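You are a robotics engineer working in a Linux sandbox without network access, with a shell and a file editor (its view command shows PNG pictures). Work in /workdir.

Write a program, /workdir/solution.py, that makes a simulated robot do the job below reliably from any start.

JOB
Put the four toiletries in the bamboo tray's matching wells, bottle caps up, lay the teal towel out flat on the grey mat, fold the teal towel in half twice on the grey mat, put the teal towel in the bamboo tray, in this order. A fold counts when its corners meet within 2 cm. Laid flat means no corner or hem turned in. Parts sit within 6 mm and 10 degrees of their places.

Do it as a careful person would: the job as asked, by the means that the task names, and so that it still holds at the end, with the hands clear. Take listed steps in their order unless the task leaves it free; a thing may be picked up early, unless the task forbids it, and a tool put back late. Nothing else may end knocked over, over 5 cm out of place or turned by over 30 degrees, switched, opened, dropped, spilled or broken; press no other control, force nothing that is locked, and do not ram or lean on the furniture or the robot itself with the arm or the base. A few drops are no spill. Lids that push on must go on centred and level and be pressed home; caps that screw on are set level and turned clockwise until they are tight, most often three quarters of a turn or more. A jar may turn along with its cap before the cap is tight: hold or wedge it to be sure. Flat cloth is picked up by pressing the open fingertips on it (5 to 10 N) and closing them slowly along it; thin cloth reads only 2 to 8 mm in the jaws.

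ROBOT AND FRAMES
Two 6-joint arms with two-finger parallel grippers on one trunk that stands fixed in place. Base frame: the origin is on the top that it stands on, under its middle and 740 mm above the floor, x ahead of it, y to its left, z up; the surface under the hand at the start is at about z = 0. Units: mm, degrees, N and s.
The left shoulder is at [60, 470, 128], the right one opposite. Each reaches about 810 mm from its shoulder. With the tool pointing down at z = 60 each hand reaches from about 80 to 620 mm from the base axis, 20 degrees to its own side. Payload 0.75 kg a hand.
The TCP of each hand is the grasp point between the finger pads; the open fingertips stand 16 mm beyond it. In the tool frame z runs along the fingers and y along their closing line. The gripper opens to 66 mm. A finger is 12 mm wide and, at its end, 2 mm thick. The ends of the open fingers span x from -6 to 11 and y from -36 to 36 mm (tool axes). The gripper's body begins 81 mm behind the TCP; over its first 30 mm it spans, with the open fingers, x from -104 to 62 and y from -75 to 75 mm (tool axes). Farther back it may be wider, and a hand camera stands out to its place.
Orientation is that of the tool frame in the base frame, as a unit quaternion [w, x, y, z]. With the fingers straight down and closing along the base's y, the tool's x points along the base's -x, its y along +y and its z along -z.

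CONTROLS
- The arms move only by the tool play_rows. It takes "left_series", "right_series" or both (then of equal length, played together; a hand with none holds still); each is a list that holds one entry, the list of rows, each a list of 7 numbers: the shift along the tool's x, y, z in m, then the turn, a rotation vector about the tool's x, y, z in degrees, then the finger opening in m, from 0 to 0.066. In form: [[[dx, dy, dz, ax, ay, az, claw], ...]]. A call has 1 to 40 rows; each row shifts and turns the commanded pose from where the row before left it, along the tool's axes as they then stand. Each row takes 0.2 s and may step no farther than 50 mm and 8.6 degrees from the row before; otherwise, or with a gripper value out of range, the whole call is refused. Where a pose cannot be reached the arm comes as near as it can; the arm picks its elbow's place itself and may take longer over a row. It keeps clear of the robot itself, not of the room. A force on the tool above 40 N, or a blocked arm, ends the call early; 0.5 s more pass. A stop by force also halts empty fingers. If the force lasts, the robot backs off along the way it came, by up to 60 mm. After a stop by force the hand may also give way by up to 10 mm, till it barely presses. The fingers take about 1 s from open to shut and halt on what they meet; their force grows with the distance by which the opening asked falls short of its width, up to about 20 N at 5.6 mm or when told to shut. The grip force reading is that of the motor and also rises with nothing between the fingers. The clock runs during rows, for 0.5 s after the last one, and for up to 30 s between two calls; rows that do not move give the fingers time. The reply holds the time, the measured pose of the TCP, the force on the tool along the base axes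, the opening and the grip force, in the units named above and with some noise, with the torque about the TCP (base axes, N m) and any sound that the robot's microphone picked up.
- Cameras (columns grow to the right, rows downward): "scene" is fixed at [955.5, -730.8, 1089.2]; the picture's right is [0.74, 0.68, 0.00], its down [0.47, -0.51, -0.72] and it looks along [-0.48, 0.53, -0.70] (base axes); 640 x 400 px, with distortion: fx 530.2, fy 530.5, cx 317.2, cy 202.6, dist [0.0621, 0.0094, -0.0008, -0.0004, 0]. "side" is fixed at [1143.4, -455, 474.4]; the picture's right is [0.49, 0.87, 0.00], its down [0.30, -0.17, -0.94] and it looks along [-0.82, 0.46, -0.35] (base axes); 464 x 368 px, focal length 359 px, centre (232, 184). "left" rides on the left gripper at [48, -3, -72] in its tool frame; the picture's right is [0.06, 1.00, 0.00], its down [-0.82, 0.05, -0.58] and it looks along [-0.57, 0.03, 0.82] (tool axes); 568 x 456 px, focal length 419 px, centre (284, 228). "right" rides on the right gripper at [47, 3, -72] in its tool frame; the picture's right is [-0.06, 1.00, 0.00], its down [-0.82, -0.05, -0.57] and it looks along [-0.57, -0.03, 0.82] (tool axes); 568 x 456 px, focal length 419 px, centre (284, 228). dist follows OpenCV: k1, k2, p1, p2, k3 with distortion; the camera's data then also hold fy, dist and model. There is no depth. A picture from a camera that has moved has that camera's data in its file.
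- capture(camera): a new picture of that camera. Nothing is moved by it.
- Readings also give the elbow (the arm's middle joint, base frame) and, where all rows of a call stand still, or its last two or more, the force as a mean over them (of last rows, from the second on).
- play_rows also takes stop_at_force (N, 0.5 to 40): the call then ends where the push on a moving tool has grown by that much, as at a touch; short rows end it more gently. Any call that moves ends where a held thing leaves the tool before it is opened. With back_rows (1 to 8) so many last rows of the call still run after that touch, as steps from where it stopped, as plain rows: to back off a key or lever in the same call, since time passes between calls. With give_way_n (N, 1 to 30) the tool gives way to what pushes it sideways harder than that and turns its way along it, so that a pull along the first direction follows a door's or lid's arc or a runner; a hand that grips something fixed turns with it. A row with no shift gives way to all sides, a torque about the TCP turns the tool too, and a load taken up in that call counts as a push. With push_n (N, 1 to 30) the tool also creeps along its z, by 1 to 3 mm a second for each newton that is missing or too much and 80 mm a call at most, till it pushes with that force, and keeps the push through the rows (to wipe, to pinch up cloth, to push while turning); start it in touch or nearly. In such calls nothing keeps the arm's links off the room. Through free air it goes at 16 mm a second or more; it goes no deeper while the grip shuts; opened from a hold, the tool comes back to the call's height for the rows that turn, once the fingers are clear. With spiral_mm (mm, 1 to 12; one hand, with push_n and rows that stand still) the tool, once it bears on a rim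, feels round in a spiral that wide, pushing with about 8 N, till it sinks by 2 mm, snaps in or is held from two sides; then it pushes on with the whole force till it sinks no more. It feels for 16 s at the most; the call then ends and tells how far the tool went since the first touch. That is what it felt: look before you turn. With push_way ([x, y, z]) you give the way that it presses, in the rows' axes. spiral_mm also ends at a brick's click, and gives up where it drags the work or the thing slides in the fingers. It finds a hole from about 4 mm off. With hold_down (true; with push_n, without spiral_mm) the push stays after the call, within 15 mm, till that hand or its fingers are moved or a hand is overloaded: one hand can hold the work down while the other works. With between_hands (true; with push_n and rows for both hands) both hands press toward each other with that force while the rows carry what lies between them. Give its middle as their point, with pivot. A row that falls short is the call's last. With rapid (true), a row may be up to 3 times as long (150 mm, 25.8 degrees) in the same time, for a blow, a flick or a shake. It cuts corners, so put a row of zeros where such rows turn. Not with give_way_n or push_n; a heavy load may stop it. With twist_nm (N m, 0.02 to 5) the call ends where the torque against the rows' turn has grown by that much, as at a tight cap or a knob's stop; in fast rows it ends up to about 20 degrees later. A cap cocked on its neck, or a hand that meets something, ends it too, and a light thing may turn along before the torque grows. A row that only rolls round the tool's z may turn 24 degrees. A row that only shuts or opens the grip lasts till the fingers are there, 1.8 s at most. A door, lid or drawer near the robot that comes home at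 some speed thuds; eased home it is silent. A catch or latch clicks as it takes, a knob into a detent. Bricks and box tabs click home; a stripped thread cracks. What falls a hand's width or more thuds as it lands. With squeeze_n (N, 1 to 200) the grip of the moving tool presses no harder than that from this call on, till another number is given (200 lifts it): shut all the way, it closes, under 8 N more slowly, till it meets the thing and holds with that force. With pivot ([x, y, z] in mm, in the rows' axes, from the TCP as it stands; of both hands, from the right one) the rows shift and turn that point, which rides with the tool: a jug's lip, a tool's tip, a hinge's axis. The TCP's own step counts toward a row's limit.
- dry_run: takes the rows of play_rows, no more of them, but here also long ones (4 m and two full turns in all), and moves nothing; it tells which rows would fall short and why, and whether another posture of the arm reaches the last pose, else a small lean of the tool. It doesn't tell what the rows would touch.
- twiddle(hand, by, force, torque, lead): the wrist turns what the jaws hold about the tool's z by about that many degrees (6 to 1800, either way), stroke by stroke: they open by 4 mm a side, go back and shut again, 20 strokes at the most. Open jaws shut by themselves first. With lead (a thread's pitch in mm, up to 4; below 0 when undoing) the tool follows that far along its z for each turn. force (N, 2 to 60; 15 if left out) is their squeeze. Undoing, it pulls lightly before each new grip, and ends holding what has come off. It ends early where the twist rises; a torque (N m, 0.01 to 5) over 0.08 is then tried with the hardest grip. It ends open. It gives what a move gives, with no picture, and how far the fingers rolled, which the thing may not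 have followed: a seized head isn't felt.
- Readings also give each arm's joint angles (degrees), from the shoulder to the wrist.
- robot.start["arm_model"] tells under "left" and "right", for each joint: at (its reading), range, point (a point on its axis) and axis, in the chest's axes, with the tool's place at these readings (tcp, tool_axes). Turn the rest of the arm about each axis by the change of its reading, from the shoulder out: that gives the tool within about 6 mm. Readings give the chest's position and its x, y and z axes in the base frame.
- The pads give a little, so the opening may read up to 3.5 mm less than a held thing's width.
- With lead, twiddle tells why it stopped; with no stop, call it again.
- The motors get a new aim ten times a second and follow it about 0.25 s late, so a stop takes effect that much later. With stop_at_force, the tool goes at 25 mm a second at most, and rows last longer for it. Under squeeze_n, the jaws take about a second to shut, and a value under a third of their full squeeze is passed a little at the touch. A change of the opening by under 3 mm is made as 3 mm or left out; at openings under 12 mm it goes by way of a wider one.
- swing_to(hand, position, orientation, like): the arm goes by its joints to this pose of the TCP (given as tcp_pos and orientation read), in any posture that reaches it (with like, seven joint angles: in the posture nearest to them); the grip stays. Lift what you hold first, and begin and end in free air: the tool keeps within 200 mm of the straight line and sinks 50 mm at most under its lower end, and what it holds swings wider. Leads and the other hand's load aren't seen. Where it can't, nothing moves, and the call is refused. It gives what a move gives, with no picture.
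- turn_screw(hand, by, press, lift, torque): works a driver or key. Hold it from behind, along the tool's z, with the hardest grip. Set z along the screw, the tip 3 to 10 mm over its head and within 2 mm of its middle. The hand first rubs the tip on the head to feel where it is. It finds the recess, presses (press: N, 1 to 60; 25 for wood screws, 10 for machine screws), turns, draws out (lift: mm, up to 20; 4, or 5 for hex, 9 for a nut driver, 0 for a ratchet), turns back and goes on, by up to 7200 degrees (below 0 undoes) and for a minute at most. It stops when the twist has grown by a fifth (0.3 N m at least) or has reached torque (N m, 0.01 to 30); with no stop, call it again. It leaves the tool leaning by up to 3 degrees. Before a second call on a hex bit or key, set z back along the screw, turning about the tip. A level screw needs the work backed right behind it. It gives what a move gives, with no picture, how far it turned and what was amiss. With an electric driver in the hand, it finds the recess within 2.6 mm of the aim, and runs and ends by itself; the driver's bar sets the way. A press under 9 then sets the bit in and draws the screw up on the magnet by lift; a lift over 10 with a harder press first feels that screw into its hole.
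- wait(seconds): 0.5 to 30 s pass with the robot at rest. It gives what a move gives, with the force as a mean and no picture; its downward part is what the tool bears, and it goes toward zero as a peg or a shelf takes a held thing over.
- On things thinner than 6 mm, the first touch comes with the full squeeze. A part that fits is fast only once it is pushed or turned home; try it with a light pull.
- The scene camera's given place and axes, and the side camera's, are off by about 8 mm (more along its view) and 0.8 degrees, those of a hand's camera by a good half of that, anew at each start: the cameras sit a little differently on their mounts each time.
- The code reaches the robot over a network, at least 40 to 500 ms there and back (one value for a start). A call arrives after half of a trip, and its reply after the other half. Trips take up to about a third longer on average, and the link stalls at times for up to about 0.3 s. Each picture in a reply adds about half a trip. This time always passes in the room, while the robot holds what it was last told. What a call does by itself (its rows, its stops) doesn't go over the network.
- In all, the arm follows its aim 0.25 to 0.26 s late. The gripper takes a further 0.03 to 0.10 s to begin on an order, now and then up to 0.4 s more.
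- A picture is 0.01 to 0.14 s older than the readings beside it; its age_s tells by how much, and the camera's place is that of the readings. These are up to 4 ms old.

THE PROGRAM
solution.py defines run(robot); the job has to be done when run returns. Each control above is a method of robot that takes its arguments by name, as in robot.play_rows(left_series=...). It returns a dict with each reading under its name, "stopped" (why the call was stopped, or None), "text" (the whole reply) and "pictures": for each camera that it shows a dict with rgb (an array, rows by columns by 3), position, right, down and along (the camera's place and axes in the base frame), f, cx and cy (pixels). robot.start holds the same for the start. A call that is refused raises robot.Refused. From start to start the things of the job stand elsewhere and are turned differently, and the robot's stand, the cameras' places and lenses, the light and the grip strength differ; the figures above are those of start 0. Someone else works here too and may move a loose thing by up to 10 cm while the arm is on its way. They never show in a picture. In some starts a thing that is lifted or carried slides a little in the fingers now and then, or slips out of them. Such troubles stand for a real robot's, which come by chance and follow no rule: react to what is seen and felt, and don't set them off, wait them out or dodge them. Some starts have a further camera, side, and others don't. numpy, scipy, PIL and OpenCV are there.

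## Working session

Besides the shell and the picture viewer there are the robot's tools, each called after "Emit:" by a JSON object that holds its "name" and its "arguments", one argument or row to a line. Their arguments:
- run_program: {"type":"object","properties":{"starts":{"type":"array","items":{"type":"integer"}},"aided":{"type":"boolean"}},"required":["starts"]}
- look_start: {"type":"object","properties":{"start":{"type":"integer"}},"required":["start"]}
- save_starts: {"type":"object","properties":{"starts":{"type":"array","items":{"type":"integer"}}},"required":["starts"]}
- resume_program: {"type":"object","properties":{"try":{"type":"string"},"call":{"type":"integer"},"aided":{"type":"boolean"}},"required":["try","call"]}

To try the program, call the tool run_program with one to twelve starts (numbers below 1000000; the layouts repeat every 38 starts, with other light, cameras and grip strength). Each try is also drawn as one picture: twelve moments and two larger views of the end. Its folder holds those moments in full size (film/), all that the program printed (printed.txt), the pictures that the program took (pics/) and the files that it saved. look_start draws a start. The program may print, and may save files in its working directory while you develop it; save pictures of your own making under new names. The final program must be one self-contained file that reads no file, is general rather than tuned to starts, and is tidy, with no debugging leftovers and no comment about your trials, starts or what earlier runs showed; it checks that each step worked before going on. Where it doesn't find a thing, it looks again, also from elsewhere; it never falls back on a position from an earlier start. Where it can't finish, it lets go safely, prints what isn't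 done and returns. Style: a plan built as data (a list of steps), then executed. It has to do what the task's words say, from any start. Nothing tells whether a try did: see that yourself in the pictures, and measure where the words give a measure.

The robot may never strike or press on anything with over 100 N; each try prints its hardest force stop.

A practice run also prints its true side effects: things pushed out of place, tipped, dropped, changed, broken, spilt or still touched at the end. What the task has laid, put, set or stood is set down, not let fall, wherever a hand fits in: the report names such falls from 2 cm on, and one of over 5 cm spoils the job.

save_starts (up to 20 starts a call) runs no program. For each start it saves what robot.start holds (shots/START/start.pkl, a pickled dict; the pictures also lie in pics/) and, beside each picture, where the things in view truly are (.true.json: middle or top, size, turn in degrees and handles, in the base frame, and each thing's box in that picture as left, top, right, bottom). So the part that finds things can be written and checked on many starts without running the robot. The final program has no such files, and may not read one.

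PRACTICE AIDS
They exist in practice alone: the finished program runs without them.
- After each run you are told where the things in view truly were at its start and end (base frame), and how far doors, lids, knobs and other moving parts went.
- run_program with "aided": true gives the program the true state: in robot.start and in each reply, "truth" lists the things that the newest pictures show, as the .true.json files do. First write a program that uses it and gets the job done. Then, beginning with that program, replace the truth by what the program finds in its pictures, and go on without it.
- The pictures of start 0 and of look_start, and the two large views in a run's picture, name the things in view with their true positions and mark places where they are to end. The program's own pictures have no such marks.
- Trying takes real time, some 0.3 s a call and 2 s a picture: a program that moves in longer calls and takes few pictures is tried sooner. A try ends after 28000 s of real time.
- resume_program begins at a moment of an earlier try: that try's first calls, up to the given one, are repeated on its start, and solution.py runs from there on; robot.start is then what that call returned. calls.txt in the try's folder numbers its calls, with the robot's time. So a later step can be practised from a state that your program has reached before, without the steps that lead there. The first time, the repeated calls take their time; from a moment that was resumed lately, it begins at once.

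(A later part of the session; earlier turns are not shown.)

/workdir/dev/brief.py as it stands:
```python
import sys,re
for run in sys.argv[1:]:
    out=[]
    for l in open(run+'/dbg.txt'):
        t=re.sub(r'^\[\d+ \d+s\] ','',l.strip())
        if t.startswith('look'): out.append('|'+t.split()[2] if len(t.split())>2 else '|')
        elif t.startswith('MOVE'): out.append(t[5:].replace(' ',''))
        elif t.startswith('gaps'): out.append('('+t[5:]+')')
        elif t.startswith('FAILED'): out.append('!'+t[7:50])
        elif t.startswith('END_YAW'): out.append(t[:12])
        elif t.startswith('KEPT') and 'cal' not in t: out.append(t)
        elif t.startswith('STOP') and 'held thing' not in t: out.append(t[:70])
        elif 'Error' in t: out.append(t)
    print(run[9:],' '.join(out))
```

Emit:
{"name": "run_program", "arguments": {
  "starts": [3,9,10,11,14,17,19,20,21,26,28,30],
  "aided": true
}}

```text
start 3: the program ran to its end; ended at 555 s after 303 calls; force stops 0; side effects: none; picture: runs/034_start3/film.png
truly, at the start (base frame, mm): boxed soap middle [536.0, 225.0, 11.0], turned 174.0 degrees; toothpaste carton middle [516.0, 326.0, 38.0], turned -106.0 degrees; little shampoo bottle middle [484.0, 562.0, 39.0], turned -95.0 degrees; little shampoo bottle middle [523.0, 493.0, 39.0], turned -88.0 degrees; teal towel middle [416.0, -374.0, 20.0], its own corners [[431.0, -411.0, 2.0], [329.0, -455.0, 19.0], [398.0, -223.0, 3.0], [560.0, -387.0, 3.0]], 34% lying open; grey mat top [385.0, -30.0, 0.0], turned 90.0 degrees; bamboo tray top [338.0, 391.0, 6.0], turned 90.0 degrees; bamboo tray middle [338.0, 360.0, 12.0], turned 90.0 degrees
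truly, at the end (base frame, mm): boxed soap middle [536.0, 225.0, 11.0], turned 174.0 degrees; toothpaste carton middle [516.0, 326.0, 38.0], turned -106.0 degrees; little shampoo bottle middle [484.0, 562.0, 39.0], turned -95.0 degrees; little shampoo bottle middle [523.0, 493.0, 39.0], turned -88.0 degrees; teal towel middle [364.0, 8.0, 14.0], its own corners [[261.0, -72.0, 3.0], [263.0, -72.0, 8.0], [297.0, -78.0, 14.0], [310.0, -88.0, 21.0]], 26% lying open; grey mat top [385.0, -30.0, 0.0], turned 90.0 degrees; bamboo tray top [338.0, 391.0, 6.0], turned 90.0 degrees; bamboo tray middle [338.0, 360.0, 12.0], turned 90.0 degrees
done: find the mat and the tray
done: lay the towel out flat on the mat
done: fold the towel in half
done: fold the towel in half again

start 9: the program ran to its end; ended at 585 s after 305 calls; force stops 0; side effects: none; picture: runs/034_start9/film.png
truly, at the start (base frame, mm): boxed soap middle [537.0, 223.0, 11.0], turned -68.0 degrees; toothpaste carton middle [520.0, 398.0, 38.0], turned 166.0 degrees; little shampoo bottle middle [433.0, 551.0, 39.0], turned -137.0 degrees; little shampoo bottle middle [557.0, 465.0, 39.0], turned -144.0 degrees; teal towel middle [429.0, -360.0, 22.0], its own corners [[443.0, -400.0, 3.0], [343.0, -438.0, 13.0], [443.0, -230.0, 3.0], [545.0, -376.0, 4.0]], 30% lying open; grey mat top [385.0, -30.0, 0.0], turned 90.0 degrees; bamboo tray top [338.0, 391.0, 6.0], turned 90.0 degrees; bamboo tray middle [338.0, 360.0, 12.0], turned 90.0 degrees
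truly, at the end (base frame, mm): boxed soap middle [537.0, 223.0, 11.0], turned -68.0 degrees; toothpaste carton middle [520.0, 398.0, 38.0], turned 166.0 degrees; little shampoo bottle middle [433.0, 551.0, 39.0], turned -137.0 degrees; little shampoo bottle middle [557.0, 465.0, 39.0], turned -144.0 degrees; teal towel middle [369.0, 23.0, 14.0], its own corners [[289.0, -59.0, 12.0], [300.0, -62.0, 16.0], [264.0, -49.0, 3.0], [267.0, -50.0, 8.0]], 26% lying open; grey mat top [385.0, -30.0, 0.0], turned 90.0 degrees; bamboo tray top [338.0, 391.0, 6.0], turned 90.0 degrees; bamboo tray middle [338.0, 360.0, 12.0], turned 90.0 degrees
done: find the mat and the tray
lay the towel out flat on the mat: the fingers hold more than one layer
lay the towel out flat on the mat: stopped in row 3 (right hand): the held thing left the tool; the commanded pose is now the measured one
done: lay the towel out flat on the mat
done: fold the towel in half
done: fold the towel in half again

start 10: the program ran to its end; ended at 413 s after 211 calls; force stops 0; side effects: none; picture: runs/034_start10/film.png
truly, at the start (base frame, mm): boxed soap middle [518.0, 402.0, 11.0], turned 2.0 degrees; toothpaste carton middle [553.0, 293.0, 38.0], turned 72.0 degrees; little shampoo bottle middle [466.0, 529.0, 39.0], turned -1.0 degrees; little shampoo bottle middle [528.0, 565.0, 39.0], turned -25.0 degrees; teal towel middle [429.0, -368.0, 22.0], its own corners [[458.0, -401.0, 3.0], [375.0, -468.0, 11.0], [402.0, -242.0, 3.0], [545.0, -331.0, 4.0]], 31% lying open; grey mat top [385.0, -30.0, 0.0], turned 90.0 degrees; bamboo tray top [338.0, 391.0, 6.0], turned 90.0 degrees; bamboo tray middle [338.0, 360.0, 12.0], turned 90.0 degrees
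truly, at the end (base frame, mm): boxed soap middle [518.0, 402.0, 11.0], turned 2.0 degrees; toothpaste carton middle [553.0, 293.0, 38.0], turned 72.0 degrees; little shampoo bottle middle [466.0, 529.0, 39.0], turned -1.0 degrees; little shampoo bottle middle [528.0, 565.0, 39.0], turned -25.0 degrees; teal towel middle [339.0, -54.0, 6.0], its own corners [[513.0, 117.0, 3.0], [233.0, 176.0, 3.0], [259.0, -175.0, 3.0], [413.0, -288.0, 3.0]], 84% lying open; grey mat top [385.0, -30.0, 0.0], turned 90.0 degrees; bamboo tray top [338.0, 391.0, 6.0], turned 90.0 degrees; bamboo tray middle [338.0, 360.0, 12.0], turned 90.0 degrees
done: find the mat and the tray
lay the towel out flat on the mat: stopped in row 11 (left hand): the held thing left the tool; the commanded pose is now the measured one

start 11: the program ran to its end; ended at 405 s after 176 calls; force stops 0; side effects: none; picture: runs/034_start11/film.png
truly, at the start (base frame, mm): boxed soap middle [573.0, 194.0, 11.0], turned 26.0 degrees; toothpaste carton middle [540.0, 486.0, 38.0], turned 141.0 degrees; little shampoo bottle middle [556.0, 293.0, 39.0], turned -102.0 degrees; little shampoo bottle middle [620.0, 361.0, 39.0], turned 45.0 degrees; teal towel middle [402.0, -459.0, 22.0], its own corners [[429.0, -487.0, 3.0], [353.0, -562.0, 14.0], [361.0, -335.0, 3.0], [542.0, -417.0, 3.0]], 31% lying open; grey mat top [435.0, -80.0, 0.0], turned 90.0 degrees; bamboo tray top [388.0, 341.0, 6.0], turned 90.0 degrees; bamboo tray middle [388.0, 310.0, 12.0], turned 90.0 degrees
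truly, at the end (base frame, mm): boxed soap middle [573.0, 194.0, 11.0], turned 26.0 degrees; toothpaste carton middle [540.0, 486.0, 38.0], turned 141.0 degrees; little shampoo bottle middle [556.0, 293.0, 39.0], turned -102.0 degrees; little shampoo bottle middle [620.0, 361.0, 39.0], turned 45.0 degrees; teal towel middle [432.0, -97.0, 3.0], its own corners [[301.0, -311.0, 4.0], [584.0, -297.0, 3.0], [571.0, 113.0, 4.0], [287.0, 106.0, 11.0]], 100% lying open; grey mat top [435.0, -80.0, 0.0], turned 90.0 degrees; bamboo tray top [388.0, 341.0, 6.0], turned 90.0 degrees; bamboo tray middle [388.0, 310.0, 12.0], turned 90.0 degrees; tea service leaflet middle [-176.0, -40.0, 133.0], turned -90.0 degrees
done: find the mat and the tray
done: lay the towel out flat on the mat

start 14: the program ran to its end; ended at 433 s after 212 calls; force stops 0; side effects: none; picture: runs/034_start14/film.png
truly, at the start (base frame, mm): boxed soap middle [548.0, 263.0, 11.0], turned -179.0 degrees; toothpaste carton middle [512.0, 335.0, 38.0], turned -106.0 degrees; little shampoo bottle middle [569.0, 342.0, 39.0], turned -5.0 degrees; little shampoo bottle middle [540.0, 421.0, 39.0], turned -162.0 degrees; teal towel middle [420.0, -324.0, 20.0], its own corners [[441.0, -356.0, 2.0], [377.0, -429.0, 8.0], [354.0, -182.0, 3.0], [546.0, -299.0, 3.0]], 33% lying open; grey mat top [385.0, -30.0, 0.0], turned 90.0 degrees; bamboo tray top [338.0, 391.0, 6.0], turned 90.0 degrees; bamboo tray middle [338.0, 360.0, 12.0], turned 90.0 degrees
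truly, at the end (base frame, mm): boxed soap middle [548.0, 263.0, 11.0], turned -179.0 degrees; toothpaste carton middle [512.0, 335.0, 38.0], turned -106.0 degrees; little shampoo bottle middle [569.0, 342.0, 39.0], turned -5.0 degrees; little shampoo bottle middle [540.0, 421.0, 39.0], turned -162.0 degrees; teal towel middle [344.0, -200.0, 9.0], its own corners [[414.0, -449.0, 3.0], [390.0, -231.0, 14.0], [294.0, 31.0, 13.0], [186.0, -107.0, 10.0]], 53% lying open; grey mat top [385.0, -30.0, 0.0], turned 90.0 degrees; bamboo tray top [338.0, 391.0, 6.0], turned 90.0 degrees; bamboo tray middle [338.0, 360.0, 12.0], turned 90.0 degrees
done: find the mat and the tray
lay the towel out flat on the mat: the right hand has no hold on the towel

start 17: the program ran to its end; ended at 407 s after 208 calls; force stops 0; side effects: none; picture: runs/034_start17/film.png
truly, at the start (base frame, mm): boxed soap middle [573.0, 166.0, 11.0], turned 67.0 degrees; toothpaste carton middle [598.0, 327.0, 38.0], turned -10.0 degrees; little shampoo bottle middle [593.0, 430.0, 39.0], turned -84.0 degrees; little shampoo bottle middle [615.0, 261.0, 39.0], turned -2.0 degrees; teal towel middle [383.0, -447.0, 20.0], its own corners [[409.0, -480.0, 3.0], [339.0, -554.0, 7.0], [323.0, -324.0, 3.0], [531.0, -405.0, 3.0]], 36% lying open; grey mat top [435.0, -80.0, 0.0], turned 90.0 degrees; bamboo tray top [388.0, 341.0, 6.0], turned 90.0 degrees; bamboo tray middle [388.0, 310.0, 12.0], turned 90.0 degrees
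truly, at the end (base frame, mm): boxed soap middle [573.0, 166.0, 11.0], turned 67.0 degrees; toothpaste carton middle [598.0, 327.0, 38.0], turned -10.0 degrees; little shampoo bottle middle [593.0, 430.0, 39.0], turned -84.0 degrees; little shampoo bottle middle [615.0, 261.0, 39.0], turned -2.0 degrees; teal towel middle [328.0, -235.0, 9.0], its own corners [[497.0, -198.0, 6.0], [408.0, -465.0, 6.0], [285.0, -225.0, 3.0], [184.0, -39.0, 16.0]], 57% lying open; grey mat top [435.0, -80.0, 0.0], turned 90.0 degrees; bamboo tray top [388.0, 341.0, 6.0], turned 90.0 degrees; bamboo tray middle [388.0, 310.0, 12.0], turned 90.0 degrees; tea service leaflet middle [-176.0, -40.0, 133.0], turned -90.0 degrees
done: find the mat and the tray

start 19: the program ran to its end; ended at 409 s after 206 calls; force stops 0; side effects: none; picture: runs/034_start19/film.png
truly, at the start (base frame, mm): boxed soap middle [538.0, 274.0, 11.0], turned -163.0 degrees; toothpaste carton middle [549.0, 423.0, 38.0], turned -18.0 degrees; little shampoo bottle middle [559.0, 560.0, 39.0], turned -107.0 degrees; little shampoo bottle middle [378.0, 626.0, 39.0], turned 42.0 degrees; teal towel middle [346.0, -261.0, 19.0], its own corners [[379.0, -282.0, 2.0], [318.0, -373.0, 10.0], [296.0, -140.0, 3.0], [473.0, -186.0, 3.0]], 33% lying open; grey mat top [385.0, 20.0, 0.0], turned 90.0 degrees; bamboo tray top [338.0, 441.0, 6.0], turned 90.0 degrees; bamboo tray middle [338.0, 410.0, 12.0], turned 90.0 degrees
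truly, at the end (base frame, mm): boxed soap middle [538.0, 274.0, 11.0], turned -163.0 degrees; toothpaste carton middle [549.0, 423.0, 38.0], turned -18.0 degrees; little shampoo bottle middle [559.0, 560.0, 39.0], turned -107.0 degrees; little shampoo bottle middle [378.0, 626.0, 39.0], turned 42.0 degrees; teal towel middle [336.0, -224.0, 14.0], its own corners [[393.0, -132.0, 3.0], [183.0, -56.0, 3.0], [301.0, -257.0, 3.0], [410.0, -457.0, 3.0]], 39% lying open; grey mat top [385.0, 20.0, 0.0], turned 90.0 degrees; bamboo tray top [338.0, 441.0, 6.0], turned 90.0 degrees; bamboo tray middle [338.0, 410.0, 12.0], turned 90.0 degrees
done: find the mat and the tray
lay the towel out flat on the mat: the fingers hold more than one layer
lay the towel out flat on the mat: the fingers hold more than one layer
lay the towel out flat on the mat: the fingers hold more than one layer

start 20: the program ran to its end; ended at 506 s after 291 calls; force stops 0; side effects: none; picture: runs/034_start20/film.png
truly, at the start (base frame, mm): boxed soap middle [569.0, 210.0, 11.0], turned -12.0 degrees; toothpaste carton middle [573.0, 290.0, 38.0], turned 55.0 degrees; little shampoo bottle middle [591.0, 417.0, 39.0], turned 145.0 degrees; little shampoo bottle middle [561.0, 483.0, 39.0], turned 151.0 degrees; teal towel middle [461.0, -415.0, 21.0], its own corners [[496.0, -434.0, 3.0], [441.0, -525.0, 9.0], [397.0, -298.0, 3.0], [582.0, -345.0, 3.0]], 31% lying open; grey mat top [435.0, -80.0, 0.0], turned 90.0 degrees; bamboo tray top [388.0, 341.0, 6.0], turned 90.0 degrees; bamboo tray middle [388.0, 310.0, 12.0], turned 90.0 degrees
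truly, at the end (base frame, mm): boxed soap middle [569.0, 210.0, 11.0], turned -12.0 degrees; toothpaste carton middle [573.0, 290.0, 38.0], turned 55.0 degrees; little shampoo bottle middle [591.0, 417.0, 39.0], turned 145.0 degrees; little shampoo bottle middle [561.0, 483.0, 39.0], turned 151.0 degrees; teal towel middle [370.0, 27.0, 12.0], its own corners [[267.0, -45.0, 3.0], [269.0, -54.0, 8.0], [288.0, -52.0, 16.0], [296.0, -58.0, 22.0]], 27% lying open; grey mat top [435.0, -80.0, 0.0], turned 90.0 degrees; bamboo tray top [388.0, 341.0, 6.0], turned 90.0 degrees; bamboo tray middle [388.0, 310.0, 12.0], turned 90.0 degrees
done: find the mat and the tray
lay the towel out flat on the mat: stopped in row 5 (left hand): the arm was blocked; the commanded pose is now the measured one
done: lay the towel out flat on the mat
done: fold the towel in half
done: fold the towel in half again

start 21: the program ran to its end; ended at 415 s after 192 calls; force stops 0; side effects: none; picture: runs/034_start21/film.png
truly, at the start (base frame, mm): boxed soap middle [604.0, 229.0, 11.0], turned 127.0 degrees; toothpaste carton middle [572.0, 313.0, 38.0], turned 72.0 degrees; little shampoo bottle middle [508.0, 560.0, 39.0], turned -158.0 degrees; little shampoo bottle middle [599.0, 508.0, 39.0], turned 91.0 degrees; teal towel middle [459.0, -411.0, 21.0], its own corners [[496.0, -436.0, 3.0], [427.0, -521.0, 13.0], [416.0, -291.0, 3.0], [595.0, -363.0, 3.0]], 31% lying open; grey mat top [435.0, -30.0, 0.0], turned 90.0 degrees; bamboo tray top [388.0, 391.0, 6.0], turned 90.0 degrees; bamboo tray middle [388.0, 360.0, 12.0], turned 90.0 degrees
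truly, at the end (base frame, mm): boxed soap middle [604.0, 229.0, 11.0], turned 127.0 degrees; toothpaste carton middle [572.0, 313.0, 38.0], turned 72.0 degrees; little shampoo bottle middle [508.0, 560.0, 39.0], turned -158.0 degrees; little shampoo bottle middle [599.0, 508.0, 39.0], turned 91.0 degrees; teal towel middle [366.0, -25.0, 7.0], its own corners [[305.0, 184.0, 4.0], [304.0, 186.0, 18.0], [291.0, -225.0, 20.0], [292.0, -233.0, 3.0]], 51% lying open; grey mat top [435.0, -30.0, 0.0], turned 90.0 degrees; bamboo tray top [388.0, 391.0, 6.0], turned 90.0 degrees; bamboo tray middle [388.0, 360.0, 12.0], turned 90.0 degrees
done: find the mat and the tray
done: lay the towel out flat on the mat
done: fold the towel in half

start 26: the program ran to its end; ended at 559 s after 288 calls; force stops 0; side effects: none; picture: runs/034_start26/film.png
truly, at the start (base frame, mm): boxed soap middle [586.0, 168.0, 11.0], turned 39.0 degrees; toothpaste carton middle [616.0, 270.0, 38.0], turned 162.0 degrees; little shampoo bottle middle [606.0, 477.0, 39.0], turned -22.0 degrees; little shampoo bottle middle [582.0, 338.0, 39.0], turned -127.0 degrees; teal towel middle [385.0, -356.0, 20.0], its own corners [[407.0, -393.0, 3.0], [303.0, -448.0, 21.0], [357.0, -215.0, 3.0], [516.0, -336.0, 3.0]], 33% lying open; grey mat top [435.0, -80.0, 0.0], turned 90.0 degrees; bamboo tray top [388.0, 341.0, 6.0], turned 90.0 degrees; bamboo tray middle [388.0, 310.0, 12.0], turned 90.0 degrees
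truly, at the end (base frame, mm): boxed soap middle [586.0, 168.0, 11.0], turned 39.0 degrees; toothpaste carton middle [616.0, 270.0, 38.0], turned 162.0 degrees; little shampoo bottle middle [606.0, 477.0, 39.0], turned -22.0 degrees; little shampoo bottle middle [582.0, 338.0, 39.0], turned -127.0 degrees; teal towel middle [358.0, 27.0, 12.0], its own corners [[275.0, -59.0, 15.0], [290.0, -63.0, 21.0], [267.0, -55.0, 3.0], [260.0, -53.0, 10.0]], 27% lying open; grey mat top [435.0, -80.0, 0.0], turned 90.0 degrees; bamboo tray top [388.0, 341.0, 6.0], turned 90.0 degrees; bamboo tray middle [388.0, 310.0, 12.0], turned 90.0 degrees
done: find the mat and the tray
done: lay the towel out flat on the mat
done: fold the towel in half
done: fold the towel in half again

start 28: the program ran to its end; ended at 533 s after 308 calls; force stops 0; side effects: none; picture: runs/034_start28/film.png
truly, at the start (base frame, mm): boxed soap middle [530.0, 334.0, 11.0], turned -65.0 degrees; toothpaste carton middle [530.0, 628.0, 38.0], turned -156.0 degrees; little shampoo bottle middle [512.0, 517.0, 39.0], turned -173.0 degrees; little shampoo bottle middle [534.0, 440.0, 39.0], turned 144.0 degrees; teal towel middle [340.0, -344.0, 20.0], its own corners [[363.0, -382.0, 3.0], [259.0, -434.0, 17.0], [321.0, -210.0, 4.0], [477.0, -330.0, 3.0]], 33% lying open; grey mat top [385.0, 20.0, 0.0], turned 90.0 degrees; bamboo tray top [338.0, 441.0, 6.0], turned 90.0 degrees; bamboo tray middle [338.0, 410.0, 12.0], turned 90.0 degrees
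truly, at the end (base frame, mm): boxed soap middle [530.0, 334.0, 11.0], turned -65.0 degrees; toothpaste carton middle [530.0, 628.0, 38.0], turned -156.0 degrees; little shampoo bottle middle [512.0, 517.0, 39.0], turned -173.0 degrees; little shampoo bottle middle [534.0, 440.0, 39.0], turned 144.0 degrees; teal towel middle [382.0, 14.0, 13.0], its own corners [[280.0, -54.0, 3.0], [272.0, -51.0, 7.0], [288.0, -55.0, 16.0], [297.0, -64.0, 27.0]], 26% lying open; grey mat top [385.0, 20.0, 0.0], turned 90.0 degrees; bamboo tray top [338.0, 441.0, 6.0], turned 90.0 degrees; bamboo tray middle [338.0, 410.0, 12.0], turned 90.0 degrees
done: find the mat and the tray
done: lay the towel out flat on the mat
done: fold the towel in half
done: fold the towel in half again

start 30: the program ran to its end; ended at 415 s after 245 calls; force stops 0; side effects: none; picture: runs/034_start30/film.png
truly, at the start (base frame, mm): boxed soap middle [568.0, 205.0, 11.0], turned 176.0 degrees; toothpaste carton middle [603.0, 295.0, 38.0], turned 137.0 degrees; little shampoo bottle middle [549.0, 518.0, 39.0], turned -135.0 degrees; little shampoo bottle middle [604.0, 379.0, 39.0], turned -76.0 degrees; teal towel middle [461.0, -388.0, 20.0], its own corners [[486.0, -422.0, 3.0], [404.0, -488.0, 12.0], [427.0, -250.0, 3.0], [596.0, -361.0, 3.0]], 32% lying open; grey mat top [435.0, -80.0, 0.0], turned 90.0 degrees; bamboo tray top [388.0, 341.0, 6.0], turned 90.0 degrees; bamboo tray middle [388.0, 310.0, 12.0], turned 90.0 degrees
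truly, at the end (base frame, mm): boxed soap middle [568.0, 205.0, 11.0], turned 176.0 degrees; toothpaste carton middle [603.0, 295.0, 38.0], turned 137.0 degrees; little shampoo bottle middle [549.0, 518.0, 39.0], turned -135.0 degrees; little shampoo bottle middle [604.0, 379.0, 39.0], turned -76.0 degrees; teal towel middle [368.0, 17.0, 12.0], its own corners [[267.0, -56.0, 3.0], [264.0, -63.0, 8.0], [281.0, -60.0, 17.0], [300.0, -70.0, 25.0]], 28% lying open; grey mat top [435.0, -80.0, 0.0], turned 90.0 degrees; bamboo tray top [388.0, 341.0, 6.0], turned 90.0 degrees; bamboo tray middle [388.0, 310.0, 12.0], turned 90.0 degrees
done: find the mat and the tray
done: lay the towel out flat on the mat
done: fold the towel in half
done: fold the towel in half again
```

```bash
cd /workdir; grep -hE "TRIAL|scoop|DONE fold the towel in half again|FAILED a" runs/034_start{3,9,20,26,28,30}/dbg.txt | cut -c1-230; python3 dev/brief.py runs/034_start* | sed 's/KEPT step[0-9].pkl call [0-9]*//g'
```

```text
[156 299s] DONE fold the towel in half again pairs [2, 1, 4, 1, 5, 5]
[164 314s] scoop [-0.   1.2  0.5] 16.1
[165 316s] scooped [0.9 0.6 0.4] 1.5 25.0
[179 343s] TRIAL a28s gap 11.2 before 5 after 11 held [[30, -1, 21], [21, 2, 28], [7, 7, 52], [14, 8, 59]] end [[-7, -4, 3], [-4, -2, 9], [-4, -1, 15], [3, -8, 26]]
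[187 357s] scoop [0.6 0.8 1. ] 13.6
[188 359s] scooped [1.2 0.  0.7] 3.1 25.0
[202 384s] TRIAL a28 gap 10.6 before 11 after 18 held [[31, 8, 21], [31, 19, 38], [31, 11, 59], [36, 7, 62]] end [[-3, 6, 3], [-1, 10, 10], [7, 5, 19], [12, -2, 25]]
[210 396s] scoop [1.1 0.7 1.1] 11.6
[211 399s] scooped [10.4  4.9  1.7] 2.6 24.6
[229 429s] TRIAL a35t gap 10.2 before 18 after 28 held [[31, 3, 20], [33, -6, 55], [44, -9, 60], [51, -15, 68]] end [[11, -14, 3], [13, -17, 8], [27, -21, 16], [33, -31, 21]]
[237 442s] scoop [-0.6  0.2  0.8] 12.7
[238 444s] scooped [5.9 2.5 2.3] 3.1 25.6
[252 469s] TRIAL a45 gap 11.2 before 28 after 33 held [[14, 7, 29], [18, 1, 53], [36, -7, 56], [44, -14, 64]] end [[-7, -3, 3], [-5, -3, 9], [14, -9, 14], [21, -21, 20]]
[260 482s] scoop [-0.2  0.7  0.9] 12.0
[261 484s] scooped [7.2 4.4 2.3] 1.7 25.6
[275 509s] TRIAL a68s gap 11.5 before 33 after 41 held [[-22, 15, 11], [-21, 14, 18], [0, -8, 29], [6, -18, 28]] end [[-30, -3, 3], [-29, -2, 9], [-4, -13, 14], [5, -24, 21]]
[283 523s] scoop [-0.6 -0.2  0.8] 15.9
[284 524s] scooped [8.  1.2 2.7] 2.7 24.3
[298 549s] TRIAL a45s gap 11.2 before 41 after 52 held [[0, 2, 17], [1, 1, 25], [30, -23, 40], [39, -30, 42]] end [[-12, -22, 3], [-10, -22, 8], [24, -28, 14], [37, -38, 21]]
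[211 410s] DONE fold the towel in half again pairs [6, 7, 5, 7, 7, 2]
[219 425s] scoop [0.2 1.9 1.3] 16.0
[220 427s] scooped [0.5 1.5 0.7] 2.0 25.0
[234 454s] TRIAL a28s gap 11.5 before 7 after 13 held [[26, 8, 19], [18, 8, 25], [5, 3, 51], [9, 13, 57]] end [[-11, 4, 3], [-9, 0, 8], [-4, -3, 13], [1, -1, 20]]
[242 468s] scoop [-0.4  1.4  1.9] 16.9
[243 470s] scooped [-1.7  1.5  2.7] 1.7 25.3
[257 496s] TRIAL a28 gap 11.8 before 13 after 19 held [[31, 15, 27], [23, 13, 34], [22, 9, 64], [29, 13, 66]] end [[-12, 9, 3], [-12, 8, 9], [-2, 3, 14], [6, 2, 19]]
[265 509s] scoop [0.7 0.9 1.7] 16.0
[266 510s] scooped [10.6  5.8  1.7] 9.1 25.6
[277 537s] TRIAL a35t gap 11.5 before 19 after 28 held [[33, 14, 22], [29, 14, 27], [36, -1, 62], [43, -3, 64]] end [[-3, -4, 3], [0, -7, 8], [14, -13, 13], [23, -15, 19]]
[285 551s] scoop [-0.9 -0.6  1.5] 14.5
[286 552s] scooped [ 0.3 -1.1  1. ] 1.8 25.6
[300 578s] TRIAL a45 gap 12.5 before 28 after 38 held [[11, 21, 25], [13, 5, 57], [32, -2, 57], [37, -2, 59]] end [[-9, 1, 3], [-6, 0, 8], [16, -9, 12], [27, -12, 16]]
[151 272s] DONE fold the towel in half again pairs [9, 5, 4, 13, 6, 9]
[159 285s] scoop [0.3 0.7 1.1] 13.5
[160 286s] scooped [ 0.5 -0.2  0.5] 1.8 24.6
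[174 312s] TRIAL a28s gap 11.4 before 13 after 14 held [[30, 2, 21], [20, -2, 32], [5, 13, 59], [17, 8, 60]] end [[-10, -2, 3], [-7, -7, 8], [-10, -2, 14], [3, -7, 25]]
[182 325s] scoop [-0.3  0.3  1.1] 14.2
[183 327s] scooped [1.3 0.2 0.7] 1.0 25.0
[196 351s] TRIAL a28 gap 11.5 before 14 after 22 held [[32, 13, 25], [26, 9, 34], [24, 15, 50], [35, 11, 65]] end [[-11, 13, 3], [-7, 5, 7], [-5, 8, 15], [7, 1, 23]]
[204 363s] scoop [0.4 1.2 1.1] 12.4
[205 364s] scooped [9.2 5.2 1.8] 8.1 25.3
[218 387s] TRIAL a35t gap 9.9 before 22 after 21 held [[34, 18, 18], [30, 7, 33], [36, 4, 66], [57, 2, 73]] end [[4, -9, 3], [2, -16, 8], [12, -14, 16], [23, -19, 23]]
[226 399s] scoop [-0.   0.4  0.8] 15.0
[227 401s] scooped [-2.5 -0.9  0.4] 1.2 25.1
[240 424s] TRIAL a45 gap 11.5 before 21 after 24 held [[27, 25, 20], [18, 21, 23], [33, 10, 60], [45, 9, 66]] end [[-1, 14, 3], [-2, 6, 8], [8, 7, 15], [19, 1, 23]]
[248 436s] scoop [-0.8  0.4  1.2] 15.8
[249 438s] scooped [-2.2 -0.5  0.5] 1.5 24.2
[263 461s] TRIAL a68s gap 9.9 before 24 after 32 held [[-9, 36, 4], [-9, 5, 34], [15, -2, 48], [22, -7, 49]] end [[-23, 8, 3], [-23, -1, 8], [-6, 0, 16], [5, -7, 22]]
[271 474s] scoop [-0.4  0.4  1.1] 13.8
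[272 476s] scooped [-2.5 -0.1  0.2] 0.8 25.0
[286 501s] TRIAL a45s gap 11.2 before 32 after 32 held [[27, 12, 12], [15, 8, 18], [22, 4, 43], [32, 4, 55]] end [[-6, 5, 3], [-4, -4, 8], [15, -2, 16], [23, -8, 22]]
[190 387s] DONE fold the towel in half again pairs [6, 4, 4, 6, 6, 0]
[198 401s] scoop [-1.   1.2  0.9] 15.7
[199 403s] scooped [-1.2  1.   0.2] 2.4 24.0
[213 430s] TRIAL a45 gap 13.6 before 6 after 14 held [[19, 12, 25], [17, 14, 36], [27, 9, 70], [38, 11, 74]] end [[-4, 0, 3], [-3, 1, 10], [0, 0, 16], [10, 0, 23]]
[221 444s] scoop [-0.3  0.2  1.2] 14.1
[222 445s] scooped [-2.  -0.7  0.9] 3.2 24.6
[236 470s] TRIAL a68s gap 12.4 before 14 after 17 held [[-6, 21, 4], [-5, 20, 16], [6, -1, 53], [17, 1, 57]] end [[-15, 1, 3], [-21, 6, 9], [-16, 3, 15], [-5, 0, 23]]
[244 484s] scoop [-0.4  0.2  1. ] 13.8
[245 486s] scooped [1.8 0.9 0.5] 2.7 24.4
[259 511s] TRIAL a45s gap 12.0 before 17 after 23 held [[14, -3, 23], [12, 3, 24], [14, -4, 58], [30, -5, 63]] end [[-10, -12, 3], [-14, -8, 8], [-5, -12, 15], [8, -15, 22]]
[268 526s] scoop [-0.3 -0.8  0.9] 9.1
[269 527s] scooped [-1.5 -3.   0.5] -0.4 24.6
[283 553s] TRIAL a28s gap 12.0 before 23 after 32 held [[22, 4, 13], [17, 8, 22], [11, 2, 49], [24, -3, 50]] end [[-6, -5, 3], [-13, -3, 10], [2, -9, 15], [17, -13, 21]]
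[170 314s] DONE fold the towel in half again pairs [2, 4, 13, 3, 10, 9]
[178 326s] scoop [-0.2  1.2  1.1] 16.4
[179 327s] scooped [-0.5  0.7  0.8] 3.9 25.2
[193 352s] TRIAL a68s gap 11.5 before 13 after 14 held [[-8, 15, 3], [-6, 12, 15], [9, -6, 52], [40, 9, 72]] end [[-11, -8, 4], [-18, -2, 9], [-16, -1, 17], [-4, -2, 30]]
[201 364s] scoop [-1.2  0.6  1.2] 14.7
[202 366s] scooped [-1.8  0.8  0.8] 2.4 24.9
[216 390s] TRIAL a45s gap 12.0 before 14 after 17 held [[19, -6, 21], [16, 1, 26], [10, 1, 44], [27, 3, 67]] end [[0, -15, 3], [-9, -11, 8], [-4, -11, 16], [8, -12, 29]]
[224 401s] scoop [0.  0.8 1.4] 13.1
[225 403s] scooped [-4.8 -0.8  0.6] 13.7 23.8
[236 424s] TRIAL a28s gap 11.2 before 17 after 19 held [[22, 7, 14], [19, 11, 19], [11, 6, 51], [19, 6, 55]] end [[-3, -3, 3], [-12, -3, 8], [-2, -5, 17], [7, -6, 28]]
[244 435s] scoop [0.  0.8 1.2] 10.2
[245 437s] scooped [-4.3 -0.7  0.4] 14.8 23.5
[256 457s] TRIAL a28 gap 10.9 before 19 after 26 held [[28, 20, 21], [28, 16, 30], [34, 7, 59], [45, 8, 63]] end [[3, 4, 3], [-6, 7, 8], [8, 3, 16], [18, -2, 27]]
[264 468s] scoop [-0.5  0.5  1.2] 12.4
[265 469s] scooped [8.  5.3 1. ] 7.4 25.5
[277 491s] TRIAL a35t gap 10.1 before 26 after 18 held [[26, 13, 17], [32, 12, 31], [47, -3, 65], [60, -13, 69]] end [[27, -23, 4], [20, -18, 7], [29, -19, 24], [36, -27, 34]]
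[285 502s] scoop [ 0.9 -0.7  1.2] 10.8
[286 503s] scooped [8.4 1.4 2.4] 2.7 23.5
[303 529s] TRIAL a45 gap 10.6 before 18 after 28 held [[22, 15, 35], [20, 13, 41], [36, 4, 63], [50, -3, 70]] end [[7, -4, 3], [-1, -1, 7], [15, -5, 16], [24, -14, 27]]
[109 184s] DONE fold the towel in half again pairs [2, 2, 7, 4, 7, 9]
[117 196s] scoop [-0.1  0.8  0.7] 15.0
[118 198s] scooped [-1.3 -0.3  0.1] 3.8 24.0
[132 224s] TRIAL a28s gap 11.8 before 9 after 10 held [[24, 5, 14], [19, 7, 19], [9, 8, 51], [15, 11, 55]] end [[-8, 1, 3], [-9, -1, 9], [-8, 0, 14], [1, 0, 26]]
[140 236s] scoop [-0.2  0.5  0.6] 12.8
[141 238s] scooped [ 0.4 -0.3  0.7] 1.8 25.0
[155 266s] TRIAL a28 gap 11.8 before 10 after 15 held [[29, 10, 24], [25, 11, 30], [23, 13, 51], [33, 12, 67]] end [[-7, 8, 3], [-8, 5, 8], [-3, 6, 15], [6, 1, 25]]
[163 277s] scoop [-0.7  0.6  0.7] 11.0
[164 279s] scooped [-7.8 -4.7  0.9] 9.0 23.7
[177 301s] TRIAL a35t gap 9.9 before 15 after 20 held [[37, 16, 9], [31, 12, 16], [39, -5, 60], [47, -9, 64]] end [[15, -13, 3], [11, -20, 8], [19, -19, 15], [31, -24, 23]]
[185 312s] scoop [ 0.4 -0.7  0.5] 16.2
[186 314s] scooped [-7.1 -4.1  0.1] 13.2 24.6
[197 338s] TRIAL a45 gap 10.2 before 20 after 33 held [[26, 18, 18], [19, 14, 25], [37, -2, 62], [50, -4, 65]] end [[0, -1, 3], [1, -7, 8], [15, -7, 16], [30, -15, 24]]
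[205 350s] scoop [-1.1  0.2  0.8] 15.2
[206 352s] scooped [-13.1  -3.8   0.1] 14.9 25.0
[217 372s] TRIAL a68s gap 10.9 before 33 after 34 held [[-3, 33, 3], [-3, 16, 7], [8, 0, 37], [21, -6, 36]] end [[-14, 7, 3], [-19, 0, 8], [-4, 1, 16], [14, -9, 24]]
[225 385s] scoop [0.2 0.7 0.6] 16.2
[226 386s] scooped [-0.4  1.4  0.1] 3.2 24.6
[240 410s] TRIAL a45s gap 11.2 before 34 after 37 held [[27, 2, 20], [16, 0, 23], [22, -1, 52], [45, -2, 60]] end [[-6, -6, 3], [-9, -13, 8], [8, -10, 17], [27, -20, 25]]
start10 |0.31 draw (4.3) |0.45 draw (4.6) |0.4 spread-1[27,38] (3.2 4.3) !stopped in row 11 (left hand): the held thi |0.33 draw (3.8) |0.57 draw (3.5) |0.56 diagonal (4.1 5.5) |0.5 draw (4.1) |0.7 spread-1[27,47] (4.1 7.5) |0.87 spread-1[27,27] (4.1 4.3) |0.84
start11 |0.31 draw (4.8) |0.55 diagonal (4.1 4.4) |0.58 spread-1[27,38] (4.1 10.4) |0.63 draw (4.1) |0.4 spread1[26,38] (4.1 8.1) |0.82 spread-1[27,53] (4.8 4.4) |0.88 spread1[27,25] (4.1 3.7) |1.0
start14 |0.33 draw (3.8) |0.5 diagonal (4.2 7.0) |0.43 spread1[27,27] (7.7 6.1) |0.52 spread1[38,27] (9.9 3.5) |0.57 draw (3.8) |0.5 draw (0.0) !the right hand has no hold on the towel |0.51 draw (3.8) |0.41 draw (4.8) |0.39 draw (3.8) |0.53
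start17 |0.36 draw (4.2) |0.54 diagonal (3.9 4.2) |0.58 draw (3.4) |0.42 diagonal (4.2 3.4) |0.54 spread-1[27,38] (3.9 7.0) |0.81 spread-1[27,49] (3.9 8.1) |0.81 draw (4.4) |0.5 draw (6.2) |0.52 draw (4.7) |0.57
start19 |0.33 draw (9.0) !the fingers hold more than one layer |0.35 draw (4.3) |0.5 draw (4.0) |0.51 diagonal (4.1 5.9) |0.58 draw (3.6) |0.37 draw (7.2) !the fingers hold more than one layer |0.36 draw (7.7) !the fingers hold more than one layer |0.36 draw (3.6) |0.41 draw (7.0) |0.52 draw (4.3) |0.39
start20 |0.31 draw (4.2) STOP stopped in row 5 (left hand): the arm was blocked; the commanded  !stopped in row 5 (left hand): the arm was b |0.55 diagonal (4.3 3.8) |0.58 spread-1[25,38] (3.7 4.0) |0.89 spread-1[27,26] (4.2 3.8) |0.98 (4.0 4.6) |0.52 (6.1) |0.48 |0.26 |0.26 (11.4) |0.25 (11.5) |0.25 (9.9) |0.26 (11.5) |0.26 (9.9) |0.27 (11.2) |0.27
start21 |0.31 draw (4.1) |0.51 diagonal (4.1 4.4) |0.58 spread-1[27,38] (3.7 5.4) |0.84 spread1[27,53] (4.1 4.8) |0.81 spread-1[26,26] (4.1 4.1) |0.92 spread1[27,27] (3.7 4.1) |0.97 spread-1[27,27] (4.1 4.1) |1.0 (3.7 4.1) |0.51
start26 |0.33 draw (4.6) |0.5 draw (4.6) |0.71 diagonal (4.6 4.8) |0.57 spread-1[28,38] (4.4 6.0) |0.82 spread1[26,52] (4.2 4.8) |0.98 spread-1[27,27] (4.8 4.4) |0.99 (4.2 4.4) |0.51 (6.4) |0.48 |0.26 |0.26 (13.6) |0.25 (12.4) |0.26 (12.0) |0.26 (12.0) |0.27
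start28 |0.33 draw (4.2) |0.48 diagonal (4.2 4.5) |0.62 spread-1[27,38] (4.2 8.1) |0.82 spread-1[26,51] (3.9 3.9) |0.92 spread1[27,27] (3.9 4.5) |0.98 (3.9 4.8) |0.5 (8.7) |0.49 |0.26 |0.26 (11.5) |0.26 (12.0) |0.26 (11.2) |0.26 (10.9) |0.26 (10.1) |0.25 (10.6) |0.26
start3 |0.34 draw (4.2) |0.52 diagonal (3.8 4.2) |0.54 spread-1[26,38] (3.8 10.2) |0.95 spread-1[27,26] (3.8 4.5) |1.0 (3.8 3.8) |0.5 (6.1) |0.49 |0.25 |0.25 (11.2) |0.25 (10.6) |0.25 (10.2) |0.26 (11.2) |0.26 (11.5) |0.26 (11.2) |0.26
start30 |0.32 draw (3.8) |0.68 spread-1[26,26] (3.8 3.8) |0.99 (3.8 3.8) |0.51 (7.7) |0.48 |0.27 |0.27 (11.8) |0.25 (11.8) |0.25 (9.9) |0.26 (10.2) |0.27 (10.9) |0.28 (11.2) |0.28
start9 |0.3 draw (11.2) !the fingers hold more than one layer |0.31 draw (4.5) |0.58 draw (4.8) |0.73 diagonal !stopped in row 3 (right hand): the held thi |0.71 diagonal (4.8 4.5) |0.56 spread-1[27,38] (4.2 4.8) |0.93 spread-1[27,27] (4.2 4.5) |0.99 (4.2 4.2) |0.51 (6.4) |0.49 |0.25 |0.25 (11.5) |0.25 (11.8) |0.25 (11.5) |0.26 (12.5) |0.26
```

```bash
cd /workdir && cat dev/calls.py; grep -B6 -E "STOP.*(blocked|force)" runs/034_start20/dbg.txt runs/033_start{25,44}/dbg.txt | cut -c6-210 | grep -v oblong
```

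```text
import sys; sys.path.insert(0,'/workdir/dev')
from off import *
L=readlog(sys.argv[1]); t=None
for i in range(int(sys.argv[2])-1,int(sys.argv[3])+1):
    n,kw,d=L[i]
    if 'time_s' not in d: continue
    rows={h:kw[h+'_series'][0] for h in HANDS if h+'_series' in kw}
    print(i,n,d['time_s'],'rows',[(h[0],len(r),round(r[-1][6]*1000)) for h,r in rows.items()],*[(h[0],d[h+'_tcp_pos'][2],'gap',d[h+'_finger_gap'],'F',d[h+'_wrist_force'][2],'g',d[h+'_grip_force']) for h in HANDS],(d['stopped'] or '')[:40])
034_start20/dbg.txt-[28 36s] MOVE draw
034_start20/dbg.txt-[28 36s] pinch right [ 550. -357.    0.] [ 0.  0. -1.] 0
034_start20/dbg.txt-[31 45s] pressed [ 0.4 -0.5  2.4]
034_start20/dbg.txt-[31 45s] shut right 42.2 13.1
034_start20/dbg.txt-[34 51s] gaps 4.2
034_start20/dbg.txt-[38 59s] hanging [[189, 47, 137], [216, 168, 49], [224, 24, 318], [247, 115, 494]]
034_start20/dbg.txt:[43 72s] STOP stopped in row 5 (left hand): the arm was blocked; the commanded pose is now the measured one

033_start25/dbg.txt-[587 1227s] STOP stopped in row 2 (right hand): the held thing left the tool; the commanded pose is now the measured one
033_start25/dbg.txt-[589 1229s] shut right 28.4 10.3
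033_start25/dbg.txt-[590 1231s] STOP stopped in row 2 (right hand): the held thing left the tool; the commanded pose is now the measured one
033_start25/dbg.txt-[590 1231s] shut right 11.2 4.3
033_start25/dbg.txt-[592 1238s] gaps 6.5
033_start25/dbg.txt-[596 1246s] hanging [[191, 104, 292], [206, 88, 307], [185, 84, 350], [188, 71, 324]]
033_start25/dbg.txt:[601 1260s] STOP stopped in row 5 (left hand): the arm was blocked; the commanded pose is now the measured one

033_start25/dbg.txt-[690 1447s] shut right 28.1 11.7
033_start25/dbg.txt-[693 1456s] gaps 4.0 3.6
033_start25/dbg.txt-[698 1468s] hanging [[208, 22, 70], [203, 119, 326], [280, -215, 144], [231, -302, 282]]
033_start25/dbg.txt-[706 1483s] look open 0.54 top 30.0 own [[312, 30, 6], [564, 121, 26], [458, -227, 3], [507, -288, 3]] seen [(569, 131, 86), (316, 29, 93)]
033_start25/dbg.txt-[706 1483s] MOVE draw
033_start25/dbg.txt-[706 1483s] pinch right [348.  17.   0.] [ 0.  0. -1.] 30
033_start25/dbg.txt:[707 1489s] STOP stopped in row 12 (left hand): the arm was blocked; the commanded pose is now the measured one

033_start25/dbg.txt-[892 1865s] MOVE draw
033_start25/dbg.txt-[892 1865s] pinch right [318.  -1.   0.] [ 0.3  0.2 -0.9] 0
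033_start25/dbg.txt-[895 1878s] pressed [0.1 0.8 4.7]
033_start25/dbg.txt-[895 1878s] shut right 44.3 17.3
033_start25/dbg.txt-[898 1884s] gaps 3.6
033_start25/dbg.txt-[902 1895s] hanging [[256, 103, 494], [212, 87, 255], [226, 159, 44], [217, 101, 159]]
033_start25/dbg.txt:[907 1908s] STOP stopped in row 5 (left hand): the arm was blocked; the commanded pose is now the measured one

033_start44/dbg.txt-[923 1784s] pinch left [509. 106.   1.] [ 0.  0. -1.] 180 right [ 541. -265.    1.] [ 0.  0. -1.] 0
033_start44/dbg.txt-[926 1793s] pressed [-0.7  0.5  2.2] [-0.3 -0.5  2. ]
033_start44/dbg.txt-[929 1796s] shut left 42.8 9.2
033_start44/dbg.txt-[931 1804s] shut right 45.1 13.6
033_start44/dbg.txt-[934 1814s] gaps 6.7 3.9
033_start44/dbg.txt-[938 1821s] hanging [[207, -281, 304], [183, -254, 42], [206, 158, 91], [209, 117, 303]]
033_start44/dbg.txt:[943 1835s] STOP stopped in row 16 (left hand): the arm was blocked (upper arm on something outside); the commanded pose is now the measured one
```

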